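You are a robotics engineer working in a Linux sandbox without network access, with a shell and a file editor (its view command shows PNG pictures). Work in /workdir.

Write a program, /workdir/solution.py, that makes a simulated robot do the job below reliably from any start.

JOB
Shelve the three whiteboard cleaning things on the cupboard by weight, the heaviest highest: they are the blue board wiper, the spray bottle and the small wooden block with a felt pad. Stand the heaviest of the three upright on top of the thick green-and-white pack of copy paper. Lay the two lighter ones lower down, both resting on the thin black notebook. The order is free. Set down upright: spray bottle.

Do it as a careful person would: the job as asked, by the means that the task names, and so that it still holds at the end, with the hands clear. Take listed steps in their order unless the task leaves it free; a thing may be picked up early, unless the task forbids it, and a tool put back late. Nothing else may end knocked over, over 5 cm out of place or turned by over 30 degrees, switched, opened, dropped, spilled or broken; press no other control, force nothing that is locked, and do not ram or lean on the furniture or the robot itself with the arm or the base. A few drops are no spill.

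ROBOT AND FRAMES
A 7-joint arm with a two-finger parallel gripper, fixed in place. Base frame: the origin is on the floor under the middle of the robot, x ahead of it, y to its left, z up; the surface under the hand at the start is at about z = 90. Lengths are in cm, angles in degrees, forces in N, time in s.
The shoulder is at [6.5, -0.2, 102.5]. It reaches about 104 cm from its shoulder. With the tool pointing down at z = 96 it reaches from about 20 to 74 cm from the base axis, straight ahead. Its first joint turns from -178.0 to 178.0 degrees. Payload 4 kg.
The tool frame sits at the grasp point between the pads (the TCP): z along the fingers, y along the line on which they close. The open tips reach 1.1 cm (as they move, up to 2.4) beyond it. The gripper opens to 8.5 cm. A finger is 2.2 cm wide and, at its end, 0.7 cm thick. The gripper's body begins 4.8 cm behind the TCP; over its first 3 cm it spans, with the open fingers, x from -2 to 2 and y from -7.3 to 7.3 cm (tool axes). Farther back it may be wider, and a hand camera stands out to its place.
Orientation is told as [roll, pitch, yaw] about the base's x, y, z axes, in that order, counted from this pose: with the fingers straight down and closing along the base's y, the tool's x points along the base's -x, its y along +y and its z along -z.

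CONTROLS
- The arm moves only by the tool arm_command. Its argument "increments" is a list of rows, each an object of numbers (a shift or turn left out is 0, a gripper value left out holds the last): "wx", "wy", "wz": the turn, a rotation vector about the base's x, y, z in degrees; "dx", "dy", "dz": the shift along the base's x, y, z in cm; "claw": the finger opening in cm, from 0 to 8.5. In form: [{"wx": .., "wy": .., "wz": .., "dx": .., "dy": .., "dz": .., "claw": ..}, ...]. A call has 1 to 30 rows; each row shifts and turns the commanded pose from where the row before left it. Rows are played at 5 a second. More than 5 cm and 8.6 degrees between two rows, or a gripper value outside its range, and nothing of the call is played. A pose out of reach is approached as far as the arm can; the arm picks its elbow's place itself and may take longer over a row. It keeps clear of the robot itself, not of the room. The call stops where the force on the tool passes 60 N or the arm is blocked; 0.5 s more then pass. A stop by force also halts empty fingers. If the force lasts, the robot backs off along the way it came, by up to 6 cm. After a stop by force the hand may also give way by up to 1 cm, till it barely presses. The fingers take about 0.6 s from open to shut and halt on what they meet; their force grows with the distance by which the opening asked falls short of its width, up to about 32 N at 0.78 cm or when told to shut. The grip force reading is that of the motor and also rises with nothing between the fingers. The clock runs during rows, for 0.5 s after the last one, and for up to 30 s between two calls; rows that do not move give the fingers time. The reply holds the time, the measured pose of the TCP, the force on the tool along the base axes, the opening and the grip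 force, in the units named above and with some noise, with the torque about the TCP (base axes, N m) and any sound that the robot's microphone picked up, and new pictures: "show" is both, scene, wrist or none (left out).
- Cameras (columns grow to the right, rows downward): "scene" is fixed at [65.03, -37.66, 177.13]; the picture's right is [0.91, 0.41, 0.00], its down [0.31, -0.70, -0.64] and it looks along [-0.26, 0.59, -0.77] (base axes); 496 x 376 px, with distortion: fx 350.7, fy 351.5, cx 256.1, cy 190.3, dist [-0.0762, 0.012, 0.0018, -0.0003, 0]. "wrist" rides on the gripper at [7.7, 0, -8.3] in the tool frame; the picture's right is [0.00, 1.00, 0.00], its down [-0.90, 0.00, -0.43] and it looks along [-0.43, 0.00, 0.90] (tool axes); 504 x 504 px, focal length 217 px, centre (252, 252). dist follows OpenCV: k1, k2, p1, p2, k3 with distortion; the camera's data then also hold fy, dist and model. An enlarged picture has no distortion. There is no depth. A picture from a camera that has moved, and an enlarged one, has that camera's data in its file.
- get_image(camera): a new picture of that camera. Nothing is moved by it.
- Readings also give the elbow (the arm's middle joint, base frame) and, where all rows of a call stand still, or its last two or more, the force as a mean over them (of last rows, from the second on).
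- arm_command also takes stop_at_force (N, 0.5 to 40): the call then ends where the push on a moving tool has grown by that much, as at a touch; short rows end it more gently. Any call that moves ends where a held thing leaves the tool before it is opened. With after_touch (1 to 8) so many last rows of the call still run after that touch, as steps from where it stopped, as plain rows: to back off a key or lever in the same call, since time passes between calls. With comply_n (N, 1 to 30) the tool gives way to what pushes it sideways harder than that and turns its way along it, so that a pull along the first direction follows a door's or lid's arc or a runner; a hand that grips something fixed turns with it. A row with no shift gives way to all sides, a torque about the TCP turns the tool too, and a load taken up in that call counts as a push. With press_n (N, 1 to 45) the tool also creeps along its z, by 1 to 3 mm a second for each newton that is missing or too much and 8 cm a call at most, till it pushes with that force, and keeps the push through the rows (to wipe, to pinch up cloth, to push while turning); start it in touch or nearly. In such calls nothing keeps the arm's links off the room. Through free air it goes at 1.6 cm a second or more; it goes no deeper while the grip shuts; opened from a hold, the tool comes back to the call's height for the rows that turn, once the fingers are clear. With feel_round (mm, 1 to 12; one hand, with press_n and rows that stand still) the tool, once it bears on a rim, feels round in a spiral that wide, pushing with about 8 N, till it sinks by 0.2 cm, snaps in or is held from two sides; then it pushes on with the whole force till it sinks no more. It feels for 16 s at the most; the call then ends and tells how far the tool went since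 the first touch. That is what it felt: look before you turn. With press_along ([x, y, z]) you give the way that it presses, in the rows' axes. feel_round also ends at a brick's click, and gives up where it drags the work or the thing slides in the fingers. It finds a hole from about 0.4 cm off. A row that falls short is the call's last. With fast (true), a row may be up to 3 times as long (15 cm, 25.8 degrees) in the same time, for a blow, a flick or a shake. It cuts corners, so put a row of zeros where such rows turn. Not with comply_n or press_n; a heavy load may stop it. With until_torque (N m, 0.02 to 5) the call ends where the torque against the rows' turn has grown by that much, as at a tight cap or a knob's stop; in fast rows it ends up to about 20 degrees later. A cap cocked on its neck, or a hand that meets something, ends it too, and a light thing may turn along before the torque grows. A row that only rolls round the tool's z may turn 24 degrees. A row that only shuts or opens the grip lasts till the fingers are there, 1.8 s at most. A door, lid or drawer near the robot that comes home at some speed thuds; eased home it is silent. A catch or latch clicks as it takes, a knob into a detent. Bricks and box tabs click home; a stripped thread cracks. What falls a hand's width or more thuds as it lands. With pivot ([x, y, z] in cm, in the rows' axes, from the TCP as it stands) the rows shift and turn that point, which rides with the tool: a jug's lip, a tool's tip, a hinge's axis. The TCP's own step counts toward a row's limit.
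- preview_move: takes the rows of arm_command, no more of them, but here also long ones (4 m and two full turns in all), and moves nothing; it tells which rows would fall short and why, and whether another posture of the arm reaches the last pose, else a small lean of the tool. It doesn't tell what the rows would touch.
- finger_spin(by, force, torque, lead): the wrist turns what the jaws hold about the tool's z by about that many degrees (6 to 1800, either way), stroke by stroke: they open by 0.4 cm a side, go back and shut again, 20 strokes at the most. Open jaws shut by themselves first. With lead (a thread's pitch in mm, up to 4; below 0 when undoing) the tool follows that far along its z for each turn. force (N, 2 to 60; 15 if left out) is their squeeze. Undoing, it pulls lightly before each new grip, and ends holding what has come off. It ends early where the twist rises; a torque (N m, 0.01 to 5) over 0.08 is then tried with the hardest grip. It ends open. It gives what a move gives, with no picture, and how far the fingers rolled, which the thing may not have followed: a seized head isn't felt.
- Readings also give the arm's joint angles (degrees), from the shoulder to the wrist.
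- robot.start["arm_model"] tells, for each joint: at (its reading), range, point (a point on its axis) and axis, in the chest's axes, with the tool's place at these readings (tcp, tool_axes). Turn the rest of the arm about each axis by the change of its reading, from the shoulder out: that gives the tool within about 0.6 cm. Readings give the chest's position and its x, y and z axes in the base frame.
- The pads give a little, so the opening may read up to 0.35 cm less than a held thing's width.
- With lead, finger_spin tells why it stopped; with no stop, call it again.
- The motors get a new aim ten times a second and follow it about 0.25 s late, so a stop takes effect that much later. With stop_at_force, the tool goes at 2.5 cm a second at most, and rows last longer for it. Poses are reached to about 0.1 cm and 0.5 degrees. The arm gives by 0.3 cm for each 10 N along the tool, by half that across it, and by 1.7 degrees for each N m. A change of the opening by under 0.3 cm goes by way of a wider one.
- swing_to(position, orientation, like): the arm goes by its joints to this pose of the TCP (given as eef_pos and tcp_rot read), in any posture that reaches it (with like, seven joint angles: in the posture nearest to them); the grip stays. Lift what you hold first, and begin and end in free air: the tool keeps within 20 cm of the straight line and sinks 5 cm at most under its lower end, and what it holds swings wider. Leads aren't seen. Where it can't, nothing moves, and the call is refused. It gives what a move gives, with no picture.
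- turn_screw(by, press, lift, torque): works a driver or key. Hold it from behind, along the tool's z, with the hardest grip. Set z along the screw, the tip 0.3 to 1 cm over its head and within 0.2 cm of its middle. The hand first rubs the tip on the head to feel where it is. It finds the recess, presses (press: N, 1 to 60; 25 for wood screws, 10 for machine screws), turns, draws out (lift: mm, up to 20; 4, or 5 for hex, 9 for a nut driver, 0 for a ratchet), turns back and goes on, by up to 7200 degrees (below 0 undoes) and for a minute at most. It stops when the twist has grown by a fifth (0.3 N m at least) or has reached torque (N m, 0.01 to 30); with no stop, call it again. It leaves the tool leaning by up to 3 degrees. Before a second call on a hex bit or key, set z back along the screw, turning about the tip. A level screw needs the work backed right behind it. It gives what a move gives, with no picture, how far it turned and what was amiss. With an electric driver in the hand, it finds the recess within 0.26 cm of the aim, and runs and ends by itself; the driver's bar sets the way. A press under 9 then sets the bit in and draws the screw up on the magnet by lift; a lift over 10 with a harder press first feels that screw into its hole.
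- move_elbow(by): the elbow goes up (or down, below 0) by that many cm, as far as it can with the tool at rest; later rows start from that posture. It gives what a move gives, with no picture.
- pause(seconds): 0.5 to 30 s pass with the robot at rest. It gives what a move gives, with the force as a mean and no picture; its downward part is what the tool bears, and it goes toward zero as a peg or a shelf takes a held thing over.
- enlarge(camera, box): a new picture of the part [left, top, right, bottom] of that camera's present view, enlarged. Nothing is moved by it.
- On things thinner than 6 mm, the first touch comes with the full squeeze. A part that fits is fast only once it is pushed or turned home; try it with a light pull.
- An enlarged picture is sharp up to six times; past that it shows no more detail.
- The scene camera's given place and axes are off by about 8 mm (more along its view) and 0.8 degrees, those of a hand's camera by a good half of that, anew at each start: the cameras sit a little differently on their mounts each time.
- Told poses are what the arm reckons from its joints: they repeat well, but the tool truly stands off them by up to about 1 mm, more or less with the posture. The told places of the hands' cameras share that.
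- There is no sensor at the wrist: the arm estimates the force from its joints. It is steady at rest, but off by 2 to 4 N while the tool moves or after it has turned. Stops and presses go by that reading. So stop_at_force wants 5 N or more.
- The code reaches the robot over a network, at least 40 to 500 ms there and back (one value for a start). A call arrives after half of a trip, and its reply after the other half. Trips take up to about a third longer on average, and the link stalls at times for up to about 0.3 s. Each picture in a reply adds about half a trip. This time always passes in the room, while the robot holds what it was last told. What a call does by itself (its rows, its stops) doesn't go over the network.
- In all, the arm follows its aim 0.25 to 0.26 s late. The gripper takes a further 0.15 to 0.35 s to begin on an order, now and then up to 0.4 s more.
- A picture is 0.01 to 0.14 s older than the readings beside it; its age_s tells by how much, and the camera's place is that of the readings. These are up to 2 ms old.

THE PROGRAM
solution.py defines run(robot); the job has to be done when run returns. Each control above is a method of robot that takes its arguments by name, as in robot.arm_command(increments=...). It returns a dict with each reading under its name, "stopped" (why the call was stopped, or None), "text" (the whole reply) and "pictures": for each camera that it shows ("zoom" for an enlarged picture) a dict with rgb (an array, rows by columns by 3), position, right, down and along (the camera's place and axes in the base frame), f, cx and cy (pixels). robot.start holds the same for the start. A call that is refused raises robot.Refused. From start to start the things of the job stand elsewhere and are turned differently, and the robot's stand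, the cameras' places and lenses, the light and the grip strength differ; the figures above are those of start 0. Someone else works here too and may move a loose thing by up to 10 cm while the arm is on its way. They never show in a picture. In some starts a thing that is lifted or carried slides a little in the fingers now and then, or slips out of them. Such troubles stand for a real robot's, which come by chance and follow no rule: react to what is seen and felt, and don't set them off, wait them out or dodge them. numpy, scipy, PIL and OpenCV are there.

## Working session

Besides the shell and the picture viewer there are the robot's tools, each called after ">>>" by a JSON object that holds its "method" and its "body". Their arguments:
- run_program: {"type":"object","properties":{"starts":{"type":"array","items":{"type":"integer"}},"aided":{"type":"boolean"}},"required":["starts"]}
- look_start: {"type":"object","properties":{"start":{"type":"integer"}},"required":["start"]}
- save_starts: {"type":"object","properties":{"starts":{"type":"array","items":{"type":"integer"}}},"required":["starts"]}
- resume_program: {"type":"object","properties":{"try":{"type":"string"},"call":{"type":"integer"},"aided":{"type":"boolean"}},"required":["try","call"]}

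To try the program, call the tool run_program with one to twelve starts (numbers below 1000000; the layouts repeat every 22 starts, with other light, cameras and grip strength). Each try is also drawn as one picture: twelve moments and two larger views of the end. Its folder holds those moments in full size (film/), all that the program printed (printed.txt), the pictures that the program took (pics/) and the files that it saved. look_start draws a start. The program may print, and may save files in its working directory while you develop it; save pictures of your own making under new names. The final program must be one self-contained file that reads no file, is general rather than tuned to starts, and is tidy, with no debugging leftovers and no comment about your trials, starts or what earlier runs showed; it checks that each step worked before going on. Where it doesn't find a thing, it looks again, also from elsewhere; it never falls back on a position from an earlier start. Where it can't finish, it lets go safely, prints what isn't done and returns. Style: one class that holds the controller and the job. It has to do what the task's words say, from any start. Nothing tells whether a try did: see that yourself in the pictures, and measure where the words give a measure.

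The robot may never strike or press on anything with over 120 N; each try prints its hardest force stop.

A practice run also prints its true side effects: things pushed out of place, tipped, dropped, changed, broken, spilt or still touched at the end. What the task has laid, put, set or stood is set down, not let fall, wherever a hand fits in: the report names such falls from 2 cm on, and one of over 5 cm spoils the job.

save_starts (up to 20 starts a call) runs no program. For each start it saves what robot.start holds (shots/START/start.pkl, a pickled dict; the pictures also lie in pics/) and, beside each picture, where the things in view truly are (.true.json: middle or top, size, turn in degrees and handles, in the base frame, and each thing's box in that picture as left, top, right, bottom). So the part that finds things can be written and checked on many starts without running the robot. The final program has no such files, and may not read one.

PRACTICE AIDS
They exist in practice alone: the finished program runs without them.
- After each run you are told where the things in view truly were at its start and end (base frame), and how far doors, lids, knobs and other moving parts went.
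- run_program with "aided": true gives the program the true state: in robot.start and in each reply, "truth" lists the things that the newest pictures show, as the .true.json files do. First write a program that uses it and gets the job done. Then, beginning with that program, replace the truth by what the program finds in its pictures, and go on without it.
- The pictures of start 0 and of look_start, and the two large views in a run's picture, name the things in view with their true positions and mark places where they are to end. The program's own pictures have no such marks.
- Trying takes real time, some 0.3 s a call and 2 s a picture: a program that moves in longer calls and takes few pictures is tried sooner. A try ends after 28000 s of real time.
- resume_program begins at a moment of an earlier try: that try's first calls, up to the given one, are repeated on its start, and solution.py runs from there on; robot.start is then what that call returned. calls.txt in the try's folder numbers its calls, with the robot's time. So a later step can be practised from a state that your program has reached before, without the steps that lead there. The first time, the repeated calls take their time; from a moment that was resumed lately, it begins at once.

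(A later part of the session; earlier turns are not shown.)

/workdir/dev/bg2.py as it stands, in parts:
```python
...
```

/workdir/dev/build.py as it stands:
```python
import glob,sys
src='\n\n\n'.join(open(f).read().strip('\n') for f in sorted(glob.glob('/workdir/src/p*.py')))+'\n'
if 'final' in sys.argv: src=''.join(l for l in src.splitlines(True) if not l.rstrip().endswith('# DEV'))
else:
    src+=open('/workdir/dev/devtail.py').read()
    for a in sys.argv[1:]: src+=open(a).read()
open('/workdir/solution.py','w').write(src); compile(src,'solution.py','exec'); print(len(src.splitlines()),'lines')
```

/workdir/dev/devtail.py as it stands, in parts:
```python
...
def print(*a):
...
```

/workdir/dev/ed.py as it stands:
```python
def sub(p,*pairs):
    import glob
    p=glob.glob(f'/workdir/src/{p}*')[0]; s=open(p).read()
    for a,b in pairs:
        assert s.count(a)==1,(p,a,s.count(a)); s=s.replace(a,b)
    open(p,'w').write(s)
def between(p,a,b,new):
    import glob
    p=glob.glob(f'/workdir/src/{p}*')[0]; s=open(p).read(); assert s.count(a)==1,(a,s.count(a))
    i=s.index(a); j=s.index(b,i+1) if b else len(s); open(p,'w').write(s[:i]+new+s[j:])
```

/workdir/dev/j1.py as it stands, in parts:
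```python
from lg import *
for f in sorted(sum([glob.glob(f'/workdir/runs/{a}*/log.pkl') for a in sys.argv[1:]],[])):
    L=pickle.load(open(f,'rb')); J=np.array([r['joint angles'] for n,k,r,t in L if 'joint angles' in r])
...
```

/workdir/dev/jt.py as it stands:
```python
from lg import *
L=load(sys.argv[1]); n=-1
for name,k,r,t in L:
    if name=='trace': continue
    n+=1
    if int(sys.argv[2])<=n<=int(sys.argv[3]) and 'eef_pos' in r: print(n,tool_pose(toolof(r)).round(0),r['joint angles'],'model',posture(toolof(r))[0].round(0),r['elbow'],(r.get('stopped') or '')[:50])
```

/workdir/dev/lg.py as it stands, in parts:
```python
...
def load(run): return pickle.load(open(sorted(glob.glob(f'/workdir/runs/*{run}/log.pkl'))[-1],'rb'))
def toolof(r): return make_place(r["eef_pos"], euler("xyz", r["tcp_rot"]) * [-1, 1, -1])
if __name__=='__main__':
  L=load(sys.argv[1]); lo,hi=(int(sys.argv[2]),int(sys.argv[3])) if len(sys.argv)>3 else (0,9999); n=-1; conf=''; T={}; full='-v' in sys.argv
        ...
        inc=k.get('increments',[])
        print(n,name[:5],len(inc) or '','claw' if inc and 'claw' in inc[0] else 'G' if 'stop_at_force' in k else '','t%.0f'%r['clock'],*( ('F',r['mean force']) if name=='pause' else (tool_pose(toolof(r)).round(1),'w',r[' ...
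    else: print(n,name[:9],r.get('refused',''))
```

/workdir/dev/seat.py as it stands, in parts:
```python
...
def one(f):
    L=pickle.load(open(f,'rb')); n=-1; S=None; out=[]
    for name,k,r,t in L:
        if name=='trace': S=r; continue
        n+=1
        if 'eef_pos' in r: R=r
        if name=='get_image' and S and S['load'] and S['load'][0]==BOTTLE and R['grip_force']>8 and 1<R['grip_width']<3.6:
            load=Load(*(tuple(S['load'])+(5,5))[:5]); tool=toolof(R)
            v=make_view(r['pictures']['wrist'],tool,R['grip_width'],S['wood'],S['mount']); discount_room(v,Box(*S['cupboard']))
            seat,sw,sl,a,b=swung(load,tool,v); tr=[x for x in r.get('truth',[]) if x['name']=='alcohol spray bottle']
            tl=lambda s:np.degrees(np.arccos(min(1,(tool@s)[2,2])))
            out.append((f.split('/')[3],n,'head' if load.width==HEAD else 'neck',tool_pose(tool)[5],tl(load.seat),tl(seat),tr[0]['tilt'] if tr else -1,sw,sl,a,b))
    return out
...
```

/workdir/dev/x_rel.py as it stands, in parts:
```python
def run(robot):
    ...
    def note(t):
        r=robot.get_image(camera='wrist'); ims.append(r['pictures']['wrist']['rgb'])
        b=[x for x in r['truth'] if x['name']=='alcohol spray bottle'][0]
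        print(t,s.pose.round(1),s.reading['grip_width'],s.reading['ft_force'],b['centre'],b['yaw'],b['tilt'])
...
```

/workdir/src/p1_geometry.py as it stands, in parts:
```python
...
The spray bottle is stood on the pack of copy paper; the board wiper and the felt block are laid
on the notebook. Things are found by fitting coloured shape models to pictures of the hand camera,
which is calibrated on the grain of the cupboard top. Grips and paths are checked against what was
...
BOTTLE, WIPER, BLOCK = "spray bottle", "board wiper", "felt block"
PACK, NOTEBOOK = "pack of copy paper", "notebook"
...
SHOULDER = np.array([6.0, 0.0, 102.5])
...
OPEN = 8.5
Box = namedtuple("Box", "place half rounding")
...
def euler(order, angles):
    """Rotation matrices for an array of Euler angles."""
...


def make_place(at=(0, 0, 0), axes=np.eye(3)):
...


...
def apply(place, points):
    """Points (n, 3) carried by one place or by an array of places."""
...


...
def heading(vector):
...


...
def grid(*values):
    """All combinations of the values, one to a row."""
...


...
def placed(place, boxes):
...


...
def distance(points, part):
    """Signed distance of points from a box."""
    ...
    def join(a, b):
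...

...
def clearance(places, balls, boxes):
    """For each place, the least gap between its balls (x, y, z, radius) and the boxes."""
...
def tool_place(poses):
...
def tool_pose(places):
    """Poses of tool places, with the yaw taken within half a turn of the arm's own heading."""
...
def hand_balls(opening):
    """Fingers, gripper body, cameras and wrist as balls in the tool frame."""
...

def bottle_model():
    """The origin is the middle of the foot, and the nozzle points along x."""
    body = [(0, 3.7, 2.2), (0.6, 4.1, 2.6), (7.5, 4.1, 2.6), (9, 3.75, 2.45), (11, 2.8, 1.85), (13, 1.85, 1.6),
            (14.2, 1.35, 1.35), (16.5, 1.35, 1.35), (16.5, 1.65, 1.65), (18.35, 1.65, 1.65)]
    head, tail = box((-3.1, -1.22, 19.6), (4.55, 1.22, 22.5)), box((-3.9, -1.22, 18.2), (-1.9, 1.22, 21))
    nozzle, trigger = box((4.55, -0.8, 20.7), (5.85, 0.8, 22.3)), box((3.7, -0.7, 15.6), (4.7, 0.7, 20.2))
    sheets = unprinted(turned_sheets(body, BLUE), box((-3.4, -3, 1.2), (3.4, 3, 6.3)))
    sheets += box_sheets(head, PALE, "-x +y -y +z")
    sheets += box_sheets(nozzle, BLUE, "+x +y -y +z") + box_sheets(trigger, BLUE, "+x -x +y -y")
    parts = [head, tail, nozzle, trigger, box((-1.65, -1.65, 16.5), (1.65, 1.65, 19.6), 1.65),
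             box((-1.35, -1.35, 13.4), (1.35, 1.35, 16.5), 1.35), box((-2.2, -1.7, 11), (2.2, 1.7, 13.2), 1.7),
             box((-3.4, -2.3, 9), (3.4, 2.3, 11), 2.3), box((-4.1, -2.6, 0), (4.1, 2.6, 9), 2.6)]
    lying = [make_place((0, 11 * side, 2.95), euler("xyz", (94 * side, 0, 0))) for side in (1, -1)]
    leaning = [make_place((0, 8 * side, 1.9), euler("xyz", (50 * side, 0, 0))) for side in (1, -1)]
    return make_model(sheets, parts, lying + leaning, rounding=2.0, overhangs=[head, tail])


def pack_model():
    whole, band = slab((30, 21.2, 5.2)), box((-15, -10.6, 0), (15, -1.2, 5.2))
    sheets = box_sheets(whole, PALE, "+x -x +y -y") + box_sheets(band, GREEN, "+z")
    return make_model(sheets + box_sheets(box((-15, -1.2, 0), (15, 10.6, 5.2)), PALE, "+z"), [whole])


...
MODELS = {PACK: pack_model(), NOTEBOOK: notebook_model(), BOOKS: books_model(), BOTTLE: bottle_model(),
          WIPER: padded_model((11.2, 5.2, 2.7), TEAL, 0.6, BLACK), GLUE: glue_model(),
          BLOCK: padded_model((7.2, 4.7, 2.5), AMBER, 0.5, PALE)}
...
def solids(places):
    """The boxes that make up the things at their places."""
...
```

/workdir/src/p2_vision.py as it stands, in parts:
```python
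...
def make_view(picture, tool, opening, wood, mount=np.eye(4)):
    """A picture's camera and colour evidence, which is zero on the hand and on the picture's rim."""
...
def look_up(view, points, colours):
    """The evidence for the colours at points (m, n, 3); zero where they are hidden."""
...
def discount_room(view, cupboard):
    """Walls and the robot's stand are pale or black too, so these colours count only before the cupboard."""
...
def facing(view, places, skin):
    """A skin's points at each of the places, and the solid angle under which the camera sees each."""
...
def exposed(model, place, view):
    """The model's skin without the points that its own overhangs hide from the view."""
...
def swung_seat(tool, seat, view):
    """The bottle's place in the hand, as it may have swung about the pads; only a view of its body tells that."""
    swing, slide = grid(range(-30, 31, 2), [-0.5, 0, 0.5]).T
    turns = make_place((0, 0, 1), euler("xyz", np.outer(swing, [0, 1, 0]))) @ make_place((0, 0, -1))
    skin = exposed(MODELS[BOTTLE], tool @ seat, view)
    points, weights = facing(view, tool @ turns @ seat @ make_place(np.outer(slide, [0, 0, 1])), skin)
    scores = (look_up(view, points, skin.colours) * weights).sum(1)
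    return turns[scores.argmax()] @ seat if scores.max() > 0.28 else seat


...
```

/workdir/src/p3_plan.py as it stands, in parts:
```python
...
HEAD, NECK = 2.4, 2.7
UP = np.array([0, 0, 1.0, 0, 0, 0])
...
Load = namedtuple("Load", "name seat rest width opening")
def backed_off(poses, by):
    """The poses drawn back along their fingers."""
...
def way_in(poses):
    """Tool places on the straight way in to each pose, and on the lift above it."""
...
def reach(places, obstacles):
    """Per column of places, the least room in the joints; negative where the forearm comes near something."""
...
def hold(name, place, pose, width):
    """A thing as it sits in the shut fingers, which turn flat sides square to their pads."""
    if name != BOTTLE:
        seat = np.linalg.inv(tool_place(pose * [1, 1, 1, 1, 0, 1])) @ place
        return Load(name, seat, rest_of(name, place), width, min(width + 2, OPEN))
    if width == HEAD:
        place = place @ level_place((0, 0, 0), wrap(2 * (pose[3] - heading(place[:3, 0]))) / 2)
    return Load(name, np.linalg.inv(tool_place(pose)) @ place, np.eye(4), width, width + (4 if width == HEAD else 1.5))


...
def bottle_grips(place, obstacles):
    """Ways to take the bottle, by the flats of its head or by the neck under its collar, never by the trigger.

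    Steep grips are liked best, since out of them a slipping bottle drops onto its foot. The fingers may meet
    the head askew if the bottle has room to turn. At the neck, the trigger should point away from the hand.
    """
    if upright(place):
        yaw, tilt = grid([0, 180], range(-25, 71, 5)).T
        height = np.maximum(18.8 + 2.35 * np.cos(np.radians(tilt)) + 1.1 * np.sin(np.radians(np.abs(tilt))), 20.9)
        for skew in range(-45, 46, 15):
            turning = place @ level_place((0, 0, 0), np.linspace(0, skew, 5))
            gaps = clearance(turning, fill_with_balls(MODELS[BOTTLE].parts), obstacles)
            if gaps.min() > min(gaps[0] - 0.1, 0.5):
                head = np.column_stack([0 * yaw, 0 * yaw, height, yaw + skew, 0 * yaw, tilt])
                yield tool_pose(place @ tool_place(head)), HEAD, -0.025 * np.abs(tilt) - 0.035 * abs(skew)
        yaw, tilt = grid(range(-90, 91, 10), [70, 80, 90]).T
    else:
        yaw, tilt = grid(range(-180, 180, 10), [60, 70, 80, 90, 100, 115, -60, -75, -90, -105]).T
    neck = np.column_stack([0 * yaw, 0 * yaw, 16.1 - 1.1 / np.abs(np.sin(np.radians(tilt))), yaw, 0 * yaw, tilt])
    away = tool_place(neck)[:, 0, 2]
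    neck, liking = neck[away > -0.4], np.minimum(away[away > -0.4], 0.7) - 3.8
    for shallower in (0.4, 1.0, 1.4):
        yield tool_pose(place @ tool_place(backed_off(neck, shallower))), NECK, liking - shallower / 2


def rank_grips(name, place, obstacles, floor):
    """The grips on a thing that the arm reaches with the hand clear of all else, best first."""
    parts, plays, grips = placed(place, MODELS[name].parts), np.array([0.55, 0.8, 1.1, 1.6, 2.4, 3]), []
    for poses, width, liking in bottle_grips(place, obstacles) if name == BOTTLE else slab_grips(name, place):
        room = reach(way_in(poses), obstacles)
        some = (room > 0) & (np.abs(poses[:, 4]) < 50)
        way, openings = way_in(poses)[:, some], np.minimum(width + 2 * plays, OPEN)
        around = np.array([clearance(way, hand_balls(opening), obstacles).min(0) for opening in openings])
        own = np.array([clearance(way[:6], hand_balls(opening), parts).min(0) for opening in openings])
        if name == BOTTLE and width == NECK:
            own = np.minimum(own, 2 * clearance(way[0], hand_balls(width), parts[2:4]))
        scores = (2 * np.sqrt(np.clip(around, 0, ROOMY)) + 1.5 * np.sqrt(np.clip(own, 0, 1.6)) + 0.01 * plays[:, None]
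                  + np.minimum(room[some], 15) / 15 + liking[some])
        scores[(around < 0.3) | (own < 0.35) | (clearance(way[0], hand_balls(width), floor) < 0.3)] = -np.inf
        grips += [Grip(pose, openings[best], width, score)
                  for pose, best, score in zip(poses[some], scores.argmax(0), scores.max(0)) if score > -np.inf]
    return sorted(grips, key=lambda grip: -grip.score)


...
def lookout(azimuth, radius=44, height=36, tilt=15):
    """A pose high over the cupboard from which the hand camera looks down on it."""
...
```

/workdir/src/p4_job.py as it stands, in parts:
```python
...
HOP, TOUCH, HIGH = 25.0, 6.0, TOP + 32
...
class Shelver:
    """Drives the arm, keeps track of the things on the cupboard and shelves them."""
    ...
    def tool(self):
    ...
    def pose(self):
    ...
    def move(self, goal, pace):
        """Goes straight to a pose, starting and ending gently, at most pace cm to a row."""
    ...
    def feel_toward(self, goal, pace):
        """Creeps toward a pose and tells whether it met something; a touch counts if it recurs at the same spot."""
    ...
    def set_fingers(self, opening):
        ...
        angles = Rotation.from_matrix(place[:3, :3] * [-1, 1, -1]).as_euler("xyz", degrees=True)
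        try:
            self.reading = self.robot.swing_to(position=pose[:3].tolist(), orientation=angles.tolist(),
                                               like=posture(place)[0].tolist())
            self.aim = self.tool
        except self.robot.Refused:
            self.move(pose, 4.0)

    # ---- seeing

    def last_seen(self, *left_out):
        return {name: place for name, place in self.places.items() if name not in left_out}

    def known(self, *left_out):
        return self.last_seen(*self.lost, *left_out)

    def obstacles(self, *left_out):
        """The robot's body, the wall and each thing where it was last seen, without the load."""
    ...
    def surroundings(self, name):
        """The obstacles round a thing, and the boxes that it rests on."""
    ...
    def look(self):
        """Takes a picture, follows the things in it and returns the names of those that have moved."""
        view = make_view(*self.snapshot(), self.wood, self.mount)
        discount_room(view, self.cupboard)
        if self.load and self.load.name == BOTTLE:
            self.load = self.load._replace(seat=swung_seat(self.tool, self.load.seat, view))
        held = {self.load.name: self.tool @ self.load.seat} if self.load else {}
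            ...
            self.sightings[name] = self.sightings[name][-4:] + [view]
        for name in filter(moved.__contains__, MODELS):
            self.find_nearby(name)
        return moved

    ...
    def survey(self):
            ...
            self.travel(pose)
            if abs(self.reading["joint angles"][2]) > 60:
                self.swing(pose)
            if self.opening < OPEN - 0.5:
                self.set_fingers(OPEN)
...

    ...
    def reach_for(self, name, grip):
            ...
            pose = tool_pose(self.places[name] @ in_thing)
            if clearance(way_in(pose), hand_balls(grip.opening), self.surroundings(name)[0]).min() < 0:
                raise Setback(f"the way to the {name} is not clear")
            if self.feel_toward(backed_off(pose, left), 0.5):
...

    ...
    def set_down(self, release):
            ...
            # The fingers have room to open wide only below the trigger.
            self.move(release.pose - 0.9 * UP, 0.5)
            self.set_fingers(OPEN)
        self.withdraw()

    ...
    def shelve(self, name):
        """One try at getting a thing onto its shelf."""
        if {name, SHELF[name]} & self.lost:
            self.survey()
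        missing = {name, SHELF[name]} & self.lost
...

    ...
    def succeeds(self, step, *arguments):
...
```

View /workdir/my/f.png

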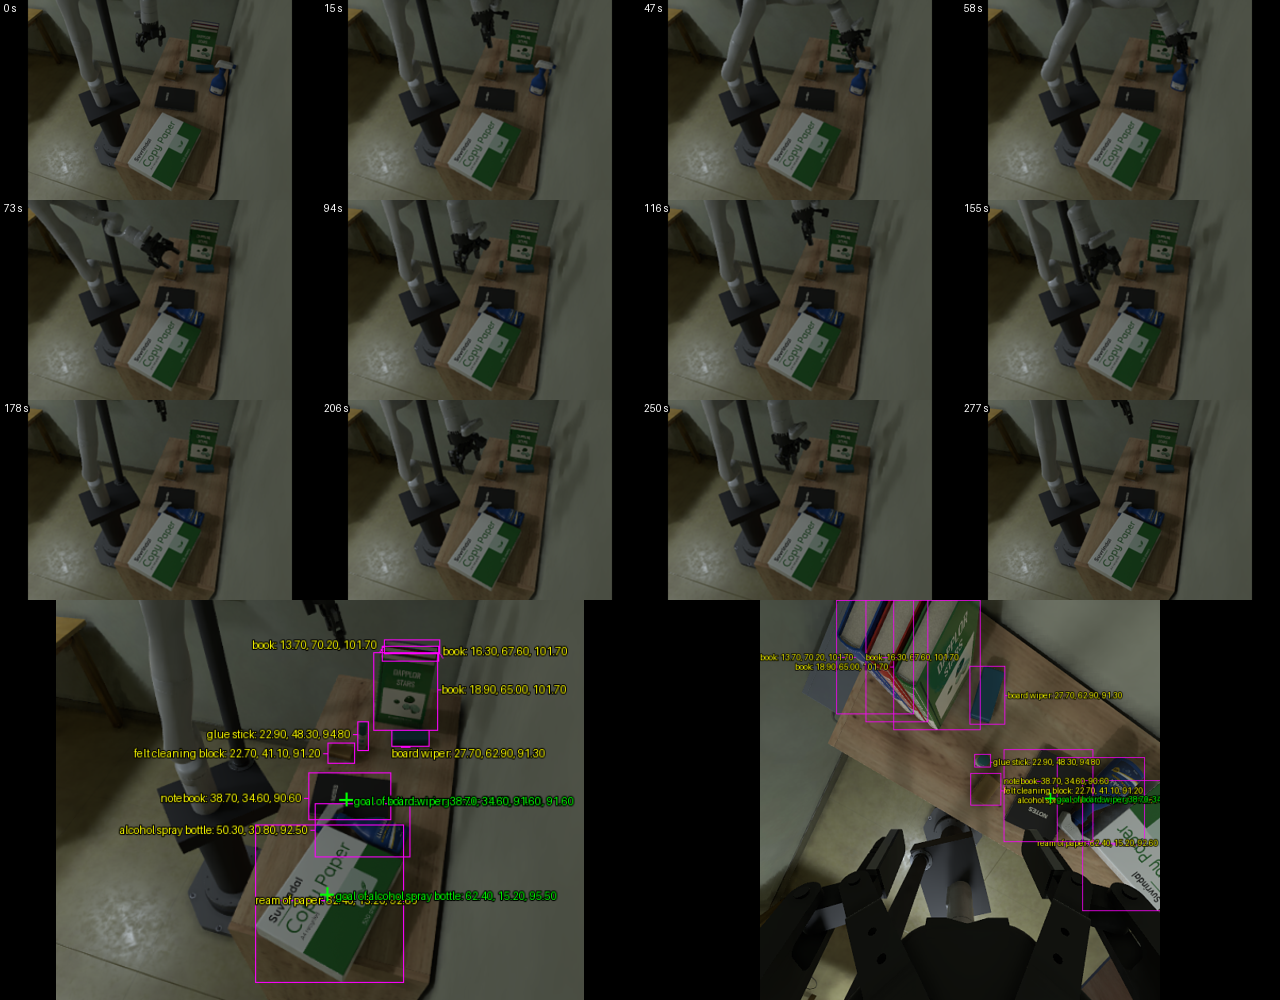

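```bash
cd /workdir/dev && cat > ng.py <<'E'
from lg import *
L=load('016_start9'); 
for S in [r for n,k,r,t in L if n=='trace' and k[0]=='confirm'][-120::30]:
  class Rb: start=L[0][2]
  s=Shelver(Rb); s.places=S['places']; s.lost=set(); s.cupboard=Box(*S['cupboard']); place=s.places[BOTTLE]
  obstacles,floor=s.surroundings(BOTTLE); parts=placed(place,MODELS[BOTTLE].parts)
  print(place[:3].ravel(), 'neck to pack',distance(apply(place,np.array([[0,0,15.]])),solids({PACK:s.places[PACK]})[0]))
  for poses,width,liking in bottle_grips(place,obstacles):
    room=reach(way_in(poses),obstacles); some=(room>0)&(np.abs(poses[:,4])<50); way=way_in(poses)[:,some]
    around=clearance(way,hand_balls(3.8),obstacles).min(0); own=clearance(way[:6],hand_balls(3.8),parts).min(0); tr=2*clearance(way[0],hand_balls(width),parts[2:4]); fl=clearance(way[0],hand_balls(width),floor)
    m=np.min([around,own,tr,fl],0)
    for i in np.argsort(-m)[:2]: print('  ',poses[some][i],'around %.2f own %.2f trig %.2f floor %.2f'%(around[i],own[i],tr[i],fl[i]))
E
python3 ng.py
```

```text
[ 0.59 -0.08 -0.81 58.53 -0.81  0.04 -0.59 37.95  0.07  1.   -0.04 92.87] neck to pack [5.61]
   [46.36 29.07 92.66 36.04 -4.24 17.28] around -0.59 own 0.44 trig 2.11 floor 0.08
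   [ 46.57  29.14  92.66  36.44   5.75 -12.71] around -0.62 own 0.43 trig 1.91 floor 0.06
   [46.47 28.99 93.27 36.44  5.75  2.29] around -0.04 own 0.34 trig 1.87 floor 0.75
   [ 46.71  29.17  93.24  36.44   5.75 -12.71] around -0.15 own 0.44 trig 1.93 floor 0.64
   [ 46.8   29.19  93.63  36.44   5.75 -12.71] around 0.23 own 0.45 trig 1.91 floor 1.03
   [46.48 28.95 93.66 36.44  5.75  2.29] around 0.22 own 0.33 trig 1.76 floor 1.14
[ 0.59 -0.06 -0.81 58.51 -0.81  0.03 -0.59 37.91  0.06  1.   -0.03 93.  ] neck to pack [4.6]
   [46.35 29.   92.88 36.22 -3.43 16.93] around -0.41 own 0.44 trig 2.11 floor 0.32
   [ 46.31  29.11  92.81 215.5   23.42 -32.1 ] around -0.45 own -0.01 trig 2.08 floor -0.12
   [46.37 29.06 93.49 36.22 -3.43  1.93] around -0.19 own 0.51 trig 2.11 floor 1.04
   [ 46.61  29.23  93.47  36.22  -3.43 -13.07] around -0.22 own 0.51 trig 2.11 floor 0.92
   [46.34 29.07 93.89 36.22 -3.43  1.93] around 0.21 own 0.51 trig 2.11 floor 1.44
   [ 46.67  29.3   93.86  36.22  -3.43 -13.07] around 0.11 own 0.45 trig 2.14 floor 1.31
[ 0.58 -0.04 -0.81 58.66 -0.81  0.03 -0.58 37.84  0.05  1.   -0.02 92.71] neck to pack [4.59]
   [ 46.59  29.17  92.87  35.74  -2.99 -14.13] around -0.56 own 0.45 trig 2.10 floor 0.34
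   [ 46.32  29.21  92.82 215.23  32.99 -11.03] around -0.63 own 0.53 trig 1.89 floor -0.22
   [46.45 29.11 93.48 35.74 -2.99  0.87] around -0.16 own 0.51 trig 2.11 floor 1.06
   [ 46.69  29.28  93.45  35.74  -2.99 -14.13] around -0.30 own 0.51 trig 2.11 floor 0.92
   [46.43 29.12 93.88 35.74 -2.99  0.87] around 0.24 own 0.51 trig 2.11 floor 1.46
   [ 46.76  29.35  93.84  35.74  -2.99 -14.13] around 0.08 own 0.45 trig 2.14 floor 1.31
[ 0.58 -0.04 -0.81 58.68 -0.81  0.06 -0.58 37.87  0.07  1.   -0.   92.7 ] neck to pack [4.43]
   [ 46.57  29.26  93.07  35.52  -4.22 -14.92] around -0.36 own 0.45 trig 2.10 floor 0.50
   [ 46.34  29.33  93.01 215.47  34.22  -0.09] around -0.40 own 0.54 trig 1.92 floor 0.06
   [46.43 29.21 93.68 35.52 -4.22  0.08] around -0.00 own 0.51 trig 2.11 floor 1.23
   [46.53 29.07 93.68 35.53  5.78  0.08] around -0.13 own 0.34 trig 1.87 floor 1.18
   [46.41 29.23 94.08 35.52 -4.22  0.08] around 0.40 own 0.51 trig 2.11 floor 1.63
   [46.55 29.03 94.08 35.53  5.78  0.08] around 0.27 own 0.33 trig 1.76 floor 1.58
```

```bash
cd /workdir/dev && cat > seat2.py <<'E'
from lg import *
cv2.setNumThreads(1)
import inspect
srcm=open('/workdir/src/p1_geometry.py').read(); i=srcm.index('def bottle_model'); j=srcm.index('def pack_model')
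VM=[MODELS[BOTTLE]]
exec(srcm[i:j].replace('(3.4, 3, 6.3)','(3.4, 3, 7.3)')); VM.append(bottle_model())
def swung(model,load,tool,view,depths):
    swing,slide,depth=grid(range(-30,31,2),[-.5,0,.5],depths).T
    turns=make_place(np.outer(1+depth,[0,0,1]),euler('xyz',np.outer(swing,[0,1,0])))@make_place((0,0,-1))
    seats=turns@load.seat@make_place(np.outer(slide,[0,0,1]))
    skin=exposed(model,tool@load.seat,view)
    points,weights=facing(view,tool@seats,skin)
    sc=(look_up(view,points,skin.colours)*weights).sum(1)
    b=sc.argmax(); return np.degrees(np.arccos(min(1,(tool@seats[b])[2,2]))),depth[b],sc[b]
def one(f):
    L=pickle.load(open(f,'rb')); n=-1; S=None; out=[]
    for name,k,r,t in L:
        if name=='trace': S=r; continue
        n+=1
        if 'eef_pos' in r: R=r
        if name=='get_image' and S and S['load'] and S['load'][0]==BOTTLE and R['grip_force']>8 and 2.6<R['grip_width']<3.6 and tool_pose(toolof(R))[5]<0:
            load=Load(*(tuple(S['load'])+(5,5))[:5]); tool=toolof(R)
            v=make_view(r['pictures']['wrist'],tool,R['grip_width'],S['wood'],S['mount']); discount_room(v,Box(*S['cupboard']))
            tr=[x for x in r.get('truth',[]) if x['name']=='alcohol spray bottle'][0]['tilt']
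            res=[swung(m,load,tool,v,d) for m in VM for d in ([0],[-1,-.5,0,.5,1])]
            print(f.split('/')[3],n,'%.0f'%tool_pose(tool)[5],'true',tr,' | '.join('%.0f d%.1f %.2f'%x for x in res),flush=True); out.append([x[0]-tr for x in res])
    return out
if __name__=='__main__':
    from multiprocessing import Pool
    with Pool(2) as p: R=np.array(sum(p.map(one,sorted(sum([glob.glob(f'/workdir/runs/{a}*/log.pkl') for a in sys.argv[1:]],[])),1),[]))
    print(np.sqrt((R**2).mean(0)),np.abs(R).max(0))
E
python3 seat2.py 012 014_start47 015_start33 015_start59 016 | tail -42
```

```text
012_start13 68 -90 true 1 2 d0.0 0.71 | 4 d0.5 0.74 | 2 d0.0 0.59 | 2 d-0.5 0.60
012_start12 65 -29 true 57 59 d0.0 0.49 | 51 d-1.0 0.52 | 57 d0.0 0.41 | 53 d-1.0 0.44
012_start13 70 -100 true 10 15 d0.0 0.69 | 7 d0.5 0.71 | 9 d0.0 0.56 | 13 d-0.5 0.56
012_start12 67 -67 true 13 15 d0.0 0.47 | 13 d-0.5 0.48 | 15 d0.0 0.40 | 10 d-1.0 0.44
012_start13 72 -105 true 15 20 d0.0 0.67 | 12 d0.5 0.69 | 18 d0.0 0.56 | 18 d-0.5 0.57
012_start12 69 -105 true 26 24 d0.0 0.46 | 28 d-1.0 0.47 | 24 d0.0 0.40 | 30 d-1.0 0.43
012_start8 71 -102 true 12 11 d0.0 0.52 | 11 d0.0 0.52 | 9 d0.0 0.42 | 15 d-1.0 0.48
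014_start47 100 -105 true 14 16 d0.0 0.52 | 16 d0.0 0.52 | 18 d0.0 0.48 | 20 d-0.5 0.49
012_start8 73 -105 true 15 12 d0.0 0.52 | 12 d0.0 0.52 | 12 d0.0 0.43 | 18 d-1.0 0.49
014_start47 102 -105 true 14 14 d0.0 0.51 | 16 d-0.5 0.54 | 14 d0.0 0.49 | 22 d-1.0 0.51
015_start59 75 -91 true 13 20 d0.0 0.37 | 10 d1.0 0.38 | 14 d0.0 0.37 | 8 d0.5 0.38
015_start33 67 -81 true 7 7 d0.0 0.40 | 7 d0.0 0.40 | 7 d0.0 0.35 | 7 d-0.5 0.37
015_start59 77 -90 true 8 12 d0.0 0.40 | 8 d1.0 0.41 | 6 d0.0 0.39 | 4 d0.5 0.40
015_start33 69 -105 true 18 22 d0.0 0.40 | 22 d0.0 0.40 | 20 d0.0 0.35 | 24 d-0.5 0.36
016_start1 148 -83 true 5 5 d0.0 0.48 | 9 d-0.5 0.48 | 3 d0.0 0.43 | 9 d-1.0 0.47
016_start13 71 -86 true 2 2 d0.0 0.68 | 4 d0.5 0.71 | 2 d0.0 0.63 | 1 d-0.5 0.63
016_start1 150 -76 true 2 0 d0.0 0.50 | 0 d0.0 0.50 | 2 d0.0 0.43 | 2 d-1.0 0.47
016_start13 73 -84 true 4 0 d0.0 0.67 | 6 d0.5 0.70 | 4 d0.0 0.62 | 2 d-0.5 0.62
016_start14 92 -58 true 26 20 d0.0 0.52 | 26 d0.5 0.52 | 24 d0.0 0.43 | 24 d0.0 0.43
016_start16 76 -85 true 2 4 d0.0 0.45 | 2 d0.5 0.46 | 4 d0.0 0.38 | 4 d0.0 0.38
016_start14 94 -70 true 14 8 d0.0 0.51 | 18 d1.0 0.53 | 12 d0.0 0.45 | 12 d0.0 0.45
016_start16 78 -81 true 9 6 d0.0 0.44 | 8 d0.5 0.47 | 4 d0.0 0.36 | 4 d0.0 0.36
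016_start14 96 -82 true 2 6 d0.0 0.47 | 4 d1.0 0.49 | 2 d0.0 0.41 | 2 d0.0 0.41
016_start16 80 -87 true 3 2 d0.0 0.44 | 2 d0.5 0.47 | 2 d0.0 0.36 | 2 d0.0 0.36
016_start14 98 -76 true 8 2 d0.0 0.50 | 12 d1.0 0.51 | 6 d0.0 0.43 | 6 d0.0 0.43
016_start2 74 -67 true 1 12 d0.0 0.38 | 12 d0.0 0.38 | 6 d0.0 0.33 | 8 d0.5 0.33
016_start8 74 -101 true 6 2 d0.0 0.51 | 10 d-0.5 0.52 | 4 d0.0 0.40 | 12 d-1.0 0.44
016_start8 76 -97 true 2 0 d0.0 0.50 | 6 d-0.5 0.51 | 0 d0.0 0.38 | 6 d-1.0 0.42
016_start2 76 -59 true 9 22 d0.0 0.37 | 22 d0.0 0.37 | 14 d0.0 0.33 | 16 d0.5 0.33
016_start2 78 -81 true 12 0 d0.0 0.34 | 10 d1.0 0.35 | 12 d0.0 0.31 | 6 d0.5 0.32
[4.99 4.04 2.3  4.04] [12.78 12.78  4.98  7.93]
```

```bash
cd /workdir/dev && python3 - <<'E'
from ed import *
sub('p1',('(3.4, 3, 6.3)','(3.4, 3, 7.3)'))
sub('p2',('scores.max() > 0.28','scores.max() > 0.22'))
sub('p3',('''    for shallower in (0.4, 1.0, 1.4):
        yield tool_pose(place @ tool_place(backed_off(neck, shallower))), NECK, liking - shallower / 2
''','''    for shallower in (0.4, 1.0, 1.4, 1.7):
        yield tool_pose(place @ tool_place(backed_off(neck, shallower))), NECK, liking - shallower ** 3 / 3
'''),
('width + (4 if width == HEAD else 1.5))','width + (4 if width == HEAD else 1.8))'),
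('(around < 0.3)','(around < 0.2)'))
sub('p4',('''            self.move(release.pose - 0.9 * UP, 0.5)
            self.set_fingers(OPEN)
''','''            self.feel_toward(release.pose - 1.4 * UP, 0.25)
            self.set_fingers(OPEN)
            self.feel_toward(release.pose - 2.1 * UP, 0.25)
'''),
('''        for name in filter(moved.__contains__, MODELS):
''','''        for name in filter((moved - self.stowed).__contains__, MODELS):
'''),
('''[0]).min() < 0:
''','''[0]).min() < -0.2:
'''),
('''            if abs(self.reading["joint angles"][2]) > 60:
                self.swing(pose)
''','''            self.unwind()
'''),
('''    # ---- seeing
''','''    def unwind(self):
        """While near upright, the upper arm can spin toward the end of its range; it is turned back in free air."""
        if abs(self.reading["joint angles"][2]) > 60:
            self.succeeds(self.move, self.pose + max(HIGH - self.pose[2], 0) * UP, 3.0)
            if self.pose[2] > HIGH - 2:
                self.swing(lookout(np.clip(heading(self.pose[:3] - SHOULDER), -70, 70)))

    # ---- seeing
'''),
('''        """One try at getting a thing onto its shelf."""
''','''        """One try at getting a thing onto its shelf."""
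        self.unwind()
'''))
E
python3 berr.py 011 015 | cut -c1-50; python3 bg2.py | grep NECK; python3 jt.py 016_start2 30 94 | cut -c1-100 | awk 'NR%2==0'
```

```text
011_start1 rel 0 tilt 35 [-0.2  0.1 -0.4] [-0.2  0
011_start11 rel -179 tilt -25 [-0.2 -0.1  1. ] [-0
011_start19 rel 178 tilt 35 [-0.3 -0.   0.1] [-0.3
011_start15 rel -60 tilt 70 [ 0.3 -0.2 -1.5] [ 0.3
011_start62 rel 2 tilt 25 [-0.2  0.   1.1] [-0.2  
011_start5 rel 92 tilt 80 [-0.1  0.3  5.3] [-0.1  
011_start7 rel -42 tilt 90 [ 0.3 -0.  -2. ] [ 0.3 
011_start8 rel 1 tilt 20 [-0.  -0.1 -0.1] [-0.  -0
015_start22 rel 30 tilt 25 [-0.1  0.   0.3] [-0.1 
015_start26 rel 165 tilt 30 [-0.3 -0.1 -0. ] [-0.3
015_start28 rel -94 tilt 80 [ 0.   0.2 -9. ] [ 0. 
015_start29 rel -166 tilt 45 [-0.2  0.2 -0.1] [-0.
015_start33 rel -178 tilt -25 [-0.2 -0.1  0.5] [-0
015_start39 rel 3 tilt 25 [-0.2  0.  -0.1] [-0.2  
015_start41 rel 179 tilt 35 [-0.2  0.2 -0.8] [-0.2
015_start47 rel 32 tilt 40 [-0.2 -0.1  0.5] [-0.2 
015_start49 rel 30 tilt 25 [-0.1 -0.1 -0.6] [-0.1 
015_start71 rel 31 tilt 25 [-0.1  0.1 -0.4] [-0.1 
015_start59 rel -60 tilt 70 [ 0.  -0.1 -2.9] [ 0. 
[[0.19 0.13 2.6 ]
 [0.19 0.13 2.6 ]] [[0.3  0.33 9.05]
 [0.3  0.33 9.05]]
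6 NECK rel -90 tilt 80 open 3.8 score 1.3 clear 3.0 own 0.5 rel.score -0.1 0.1s
15 NECK rel -60 tilt 70 open 8.5 score 1.1 clear 1.1 own 1.2 rel.score -0.0 0.2s
32 [ 21.  45. 128.  71.  -0.  24.] [77.1, 8.8, 7.7, 58.4, -1.6, 89.0, 1.0] model [71.  9.  0. 58.  0
36 [ 52.  14. 128.  17.   0.  24.] [42.4, 8.8, 33.8, 59.4, -7.9, 89.3, 5.3] model [17.  9.  0. 59. -
39 [ 47.  24. 116.  63.  -4.  23.] [43.0, 7.0, 23.6, 83.4, -16.2, 71.6, 46.3] model [ 23.   7.   0. 
43 [ 41.  36. 101. 109.  -7.  18.] [47.2, 19.7, 15.8, 92.4, -24.6, 59.7, 88.3] model [ 36.  20.   0.
47 [ 42.  37.  96. 108.  -7.  20.] [46.5, 24.1, 14.8, 96.4, -30.1, 52.4, 93.0] model [ 36.  24.   0.
51 [ 42.  38.  94. 108.  -6.  20.] [46.1, 26.5, 13.5, 97.2, -31.5, 49.7, 94.2] model [ 37.  26.   0.
53 [ 42.  39.  97. 111.  -6.  10.] [55.6, 27.1, 18.6, 88.7, -18.6, 57.6, 80.5] model [44. 27.  0. 88
55 [ 42.  40.  99. 115.  -6.  -0.] [62.3, 30.3, 21.3, 77.6, -8.9, 68.3, 73.5] model [50. 30.  0. 77.
57 [ 42.  42. 101. 121.  -6. -10.] [67.9, 35.1, 24.3, 66.3, -2.6, 78.6, 72.8] model [55. 34.  0. 66.
59 [ 43.  44. 104. 129.  -5. -20.] [72.3, 40.2, 25.1, 56.0, 4.9, 86.6, 75.0] model [61. 39.  0. 55. 
61 [ 42.  47. 105. 138.  -4. -30.] [77.3, 44.5, 26.0, 49.0, 12.8, 90.8, 79.3] model [67. 44.  0. 48.
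63 [ 41.  49. 106. 150.  -4. -40.] [84.0, 45.2, 26.9, 51.1, 21.6, 87.2, 83.3] model [73. 44.  0. 51.
65 [ 40.  52. 107. 164.  -2. -50.] [92.6, 42.6, 28.0, 62.4, 32.4, 76.8, 83.7] model [80. 41.  0. 62.
67 [ 37.  53. 108. 179.  -1. -60.] [104.0, 38.3, 32.7, 80.4, 46.1, 61.6, 77.1] model [86. 36.  0. 80
69 [ 34.  53. 108. 196.  -0. -70.] [124.8, 38.9, 55.6, 103.2, 62.2, 36.2, 62.9] model [ 89.  30.   0
71 [ 33.  52. 111. 205.   0. -75.] [135.6, 38.7, 70.2, 113.0, 81.2, 24.2, 48.2] model [ 90.  24.   0
75 [ 56.  17. 114. 166.   0. -59.] [108.5, 34.8, 100.4, 111.0, -6.0, 22.6, 146.8] model [ 44.   7.  
79 [ 56.  17. 111. 151.   0. -81.] [102.3, 71.3, 100.8, 114.5, -13.2, 18.1, 124.2] model [ 54.  28. 
81 [ 56.  17. 111. 151.   0. -81.] [102.4, 71.0, 100.8, 114.6, -13.0, 18.1, 124.0] model [ 54.  27. 
83 [ 56.  17. 110. 151.   0. -81.] [101.9, 71.8, 99.1, 115.5, -13.5, 16.9, 122.8] model [ 53.  29.  
86 [ 41.  23. 118. 134.  -5.  -9.] [92.3, 28.1, 93.6, 72.8, -25.1, 97.5, 127.2] model [40. 11.  0. 7
90 [ 42.  20. 125.  30.   0.   8.] [29.7, 10.3, 0.1, 57.7, -0.1, 104.1, 0.1] model [ 30.  10.   0.  
93 [ 16.  40. 125.  76.  -0.   8.] [60.7, 11.6, -21.7, 56.9, 5.4, 104.3, -4.0] model [ 76.  10.   0.
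```

```bash
cd /workdir/dev && python3 build.py /workdir/dev/x_tip.py; python3 jt.py 016_start2 65 80
```

```text
1421 lines
65 [ 40.  52. 107. 164.  -2. -50.] [92.6, 42.6, 28.0, 62.4, 32.4, 76.8, 83.7] model [80. 41.  0. 62. 50. 85. 74.] [5.29, 28.7, 133.3] 
66 [ 38.  52. 108. 171.  -2. -55.] [98.4, 40.6, 30.9, 70.7, 37.7, 69.3, 81.9] model [83. 39.  0. 70. 56. 80. 72.] [2.6, 27.41, 134.19] 
67 [ 37.  53. 108. 179.  -1. -60.] [104.0, 38.3, 32.7, 80.4, 46.1, 61.6, 77.1] model [86. 36.  0. 80. 64. 74. 67.] [0.19, 25.71, 135.28] 
68 [ 36.  53. 108. 187.  -1. -65.] [116.7, 39.0, 48.0, 91.6, 48.0, 47.6, 75.4] model [88. 33.  0. 91. 73. 69. 61.] [-5.39, 24.29, 134.89] 
69 [ 34.  53. 108. 196.  -0. -70.] [124.8, 38.9, 55.6, 103.2, 62.2, 36.2, 62.9] model [ 89.  30.   0. 102.  85.  65.  52.] [-8.7, 22.49, 134.9] 
70 [ 33.  52. 107. 205.   0. -75.] [135.0, 45.2, 71.2, 115.4, 88.0, 19.9, 35.8] model [ 90.  28.   0. 114. 100.  63.  40.] [-14.7, 22.09, 131.71] 
71 [ 33.  52. 111. 205.   0. -75.] [135.6, 38.7, 70.2, 113.0, 81.2, 24.2, 48.2] model [ 90.  24.   0. 111.  97.  62.  47.] [-12.49, 19.39, 134.89] 
73 [ 45.  34. 112. 186.   0. -67.] [133.1, 38.3, 95.0, 118.2, 31.4, 15.2, 102.6] model [ 72.  11.   0. 117.  84.  58.  59.] [-11.2, 20.19, 135.09] 
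75 [ 56.  17. 114. 166.   0. -59.] [108.5, 34.8, 100.4, 111.0, -6.0, 22.6, 146.8] model [ 44.   7.   0. 109.  71.  51.  79.] [-0.58, 23.71, 136.69] 
77 [ 56.  17. 114. 151.   0. -81.] [102.8, 68.2, 103.6, 112.6, -12.8, 20.3, 127.5] model [ 54.  24.   0. 111.  88.  79.  46.] [-1.39, 38.6, 117.5] 
79 [ 56.  17. 111. 151.   0. -81.] [102.3, 71.3, 100.8, 114.5, -13.2, 18.1, 124.2] model [ 54.  28.   0. 113.  90.  79.  41.] [-1.3, 39.39, 115.39] stopped in row 14: the force on the tool changed b
80 [ 56.  17. 111. 151.   0. -81.] [102.4, 71.0, 100.8, 114.6, -12.9, 18.1, 124.1] model [ 54.  27.   0. 113.  90.  79.  41.] [-1.29, 39.29, 115.6] stopped in row 3: the force on the tool changed by
```

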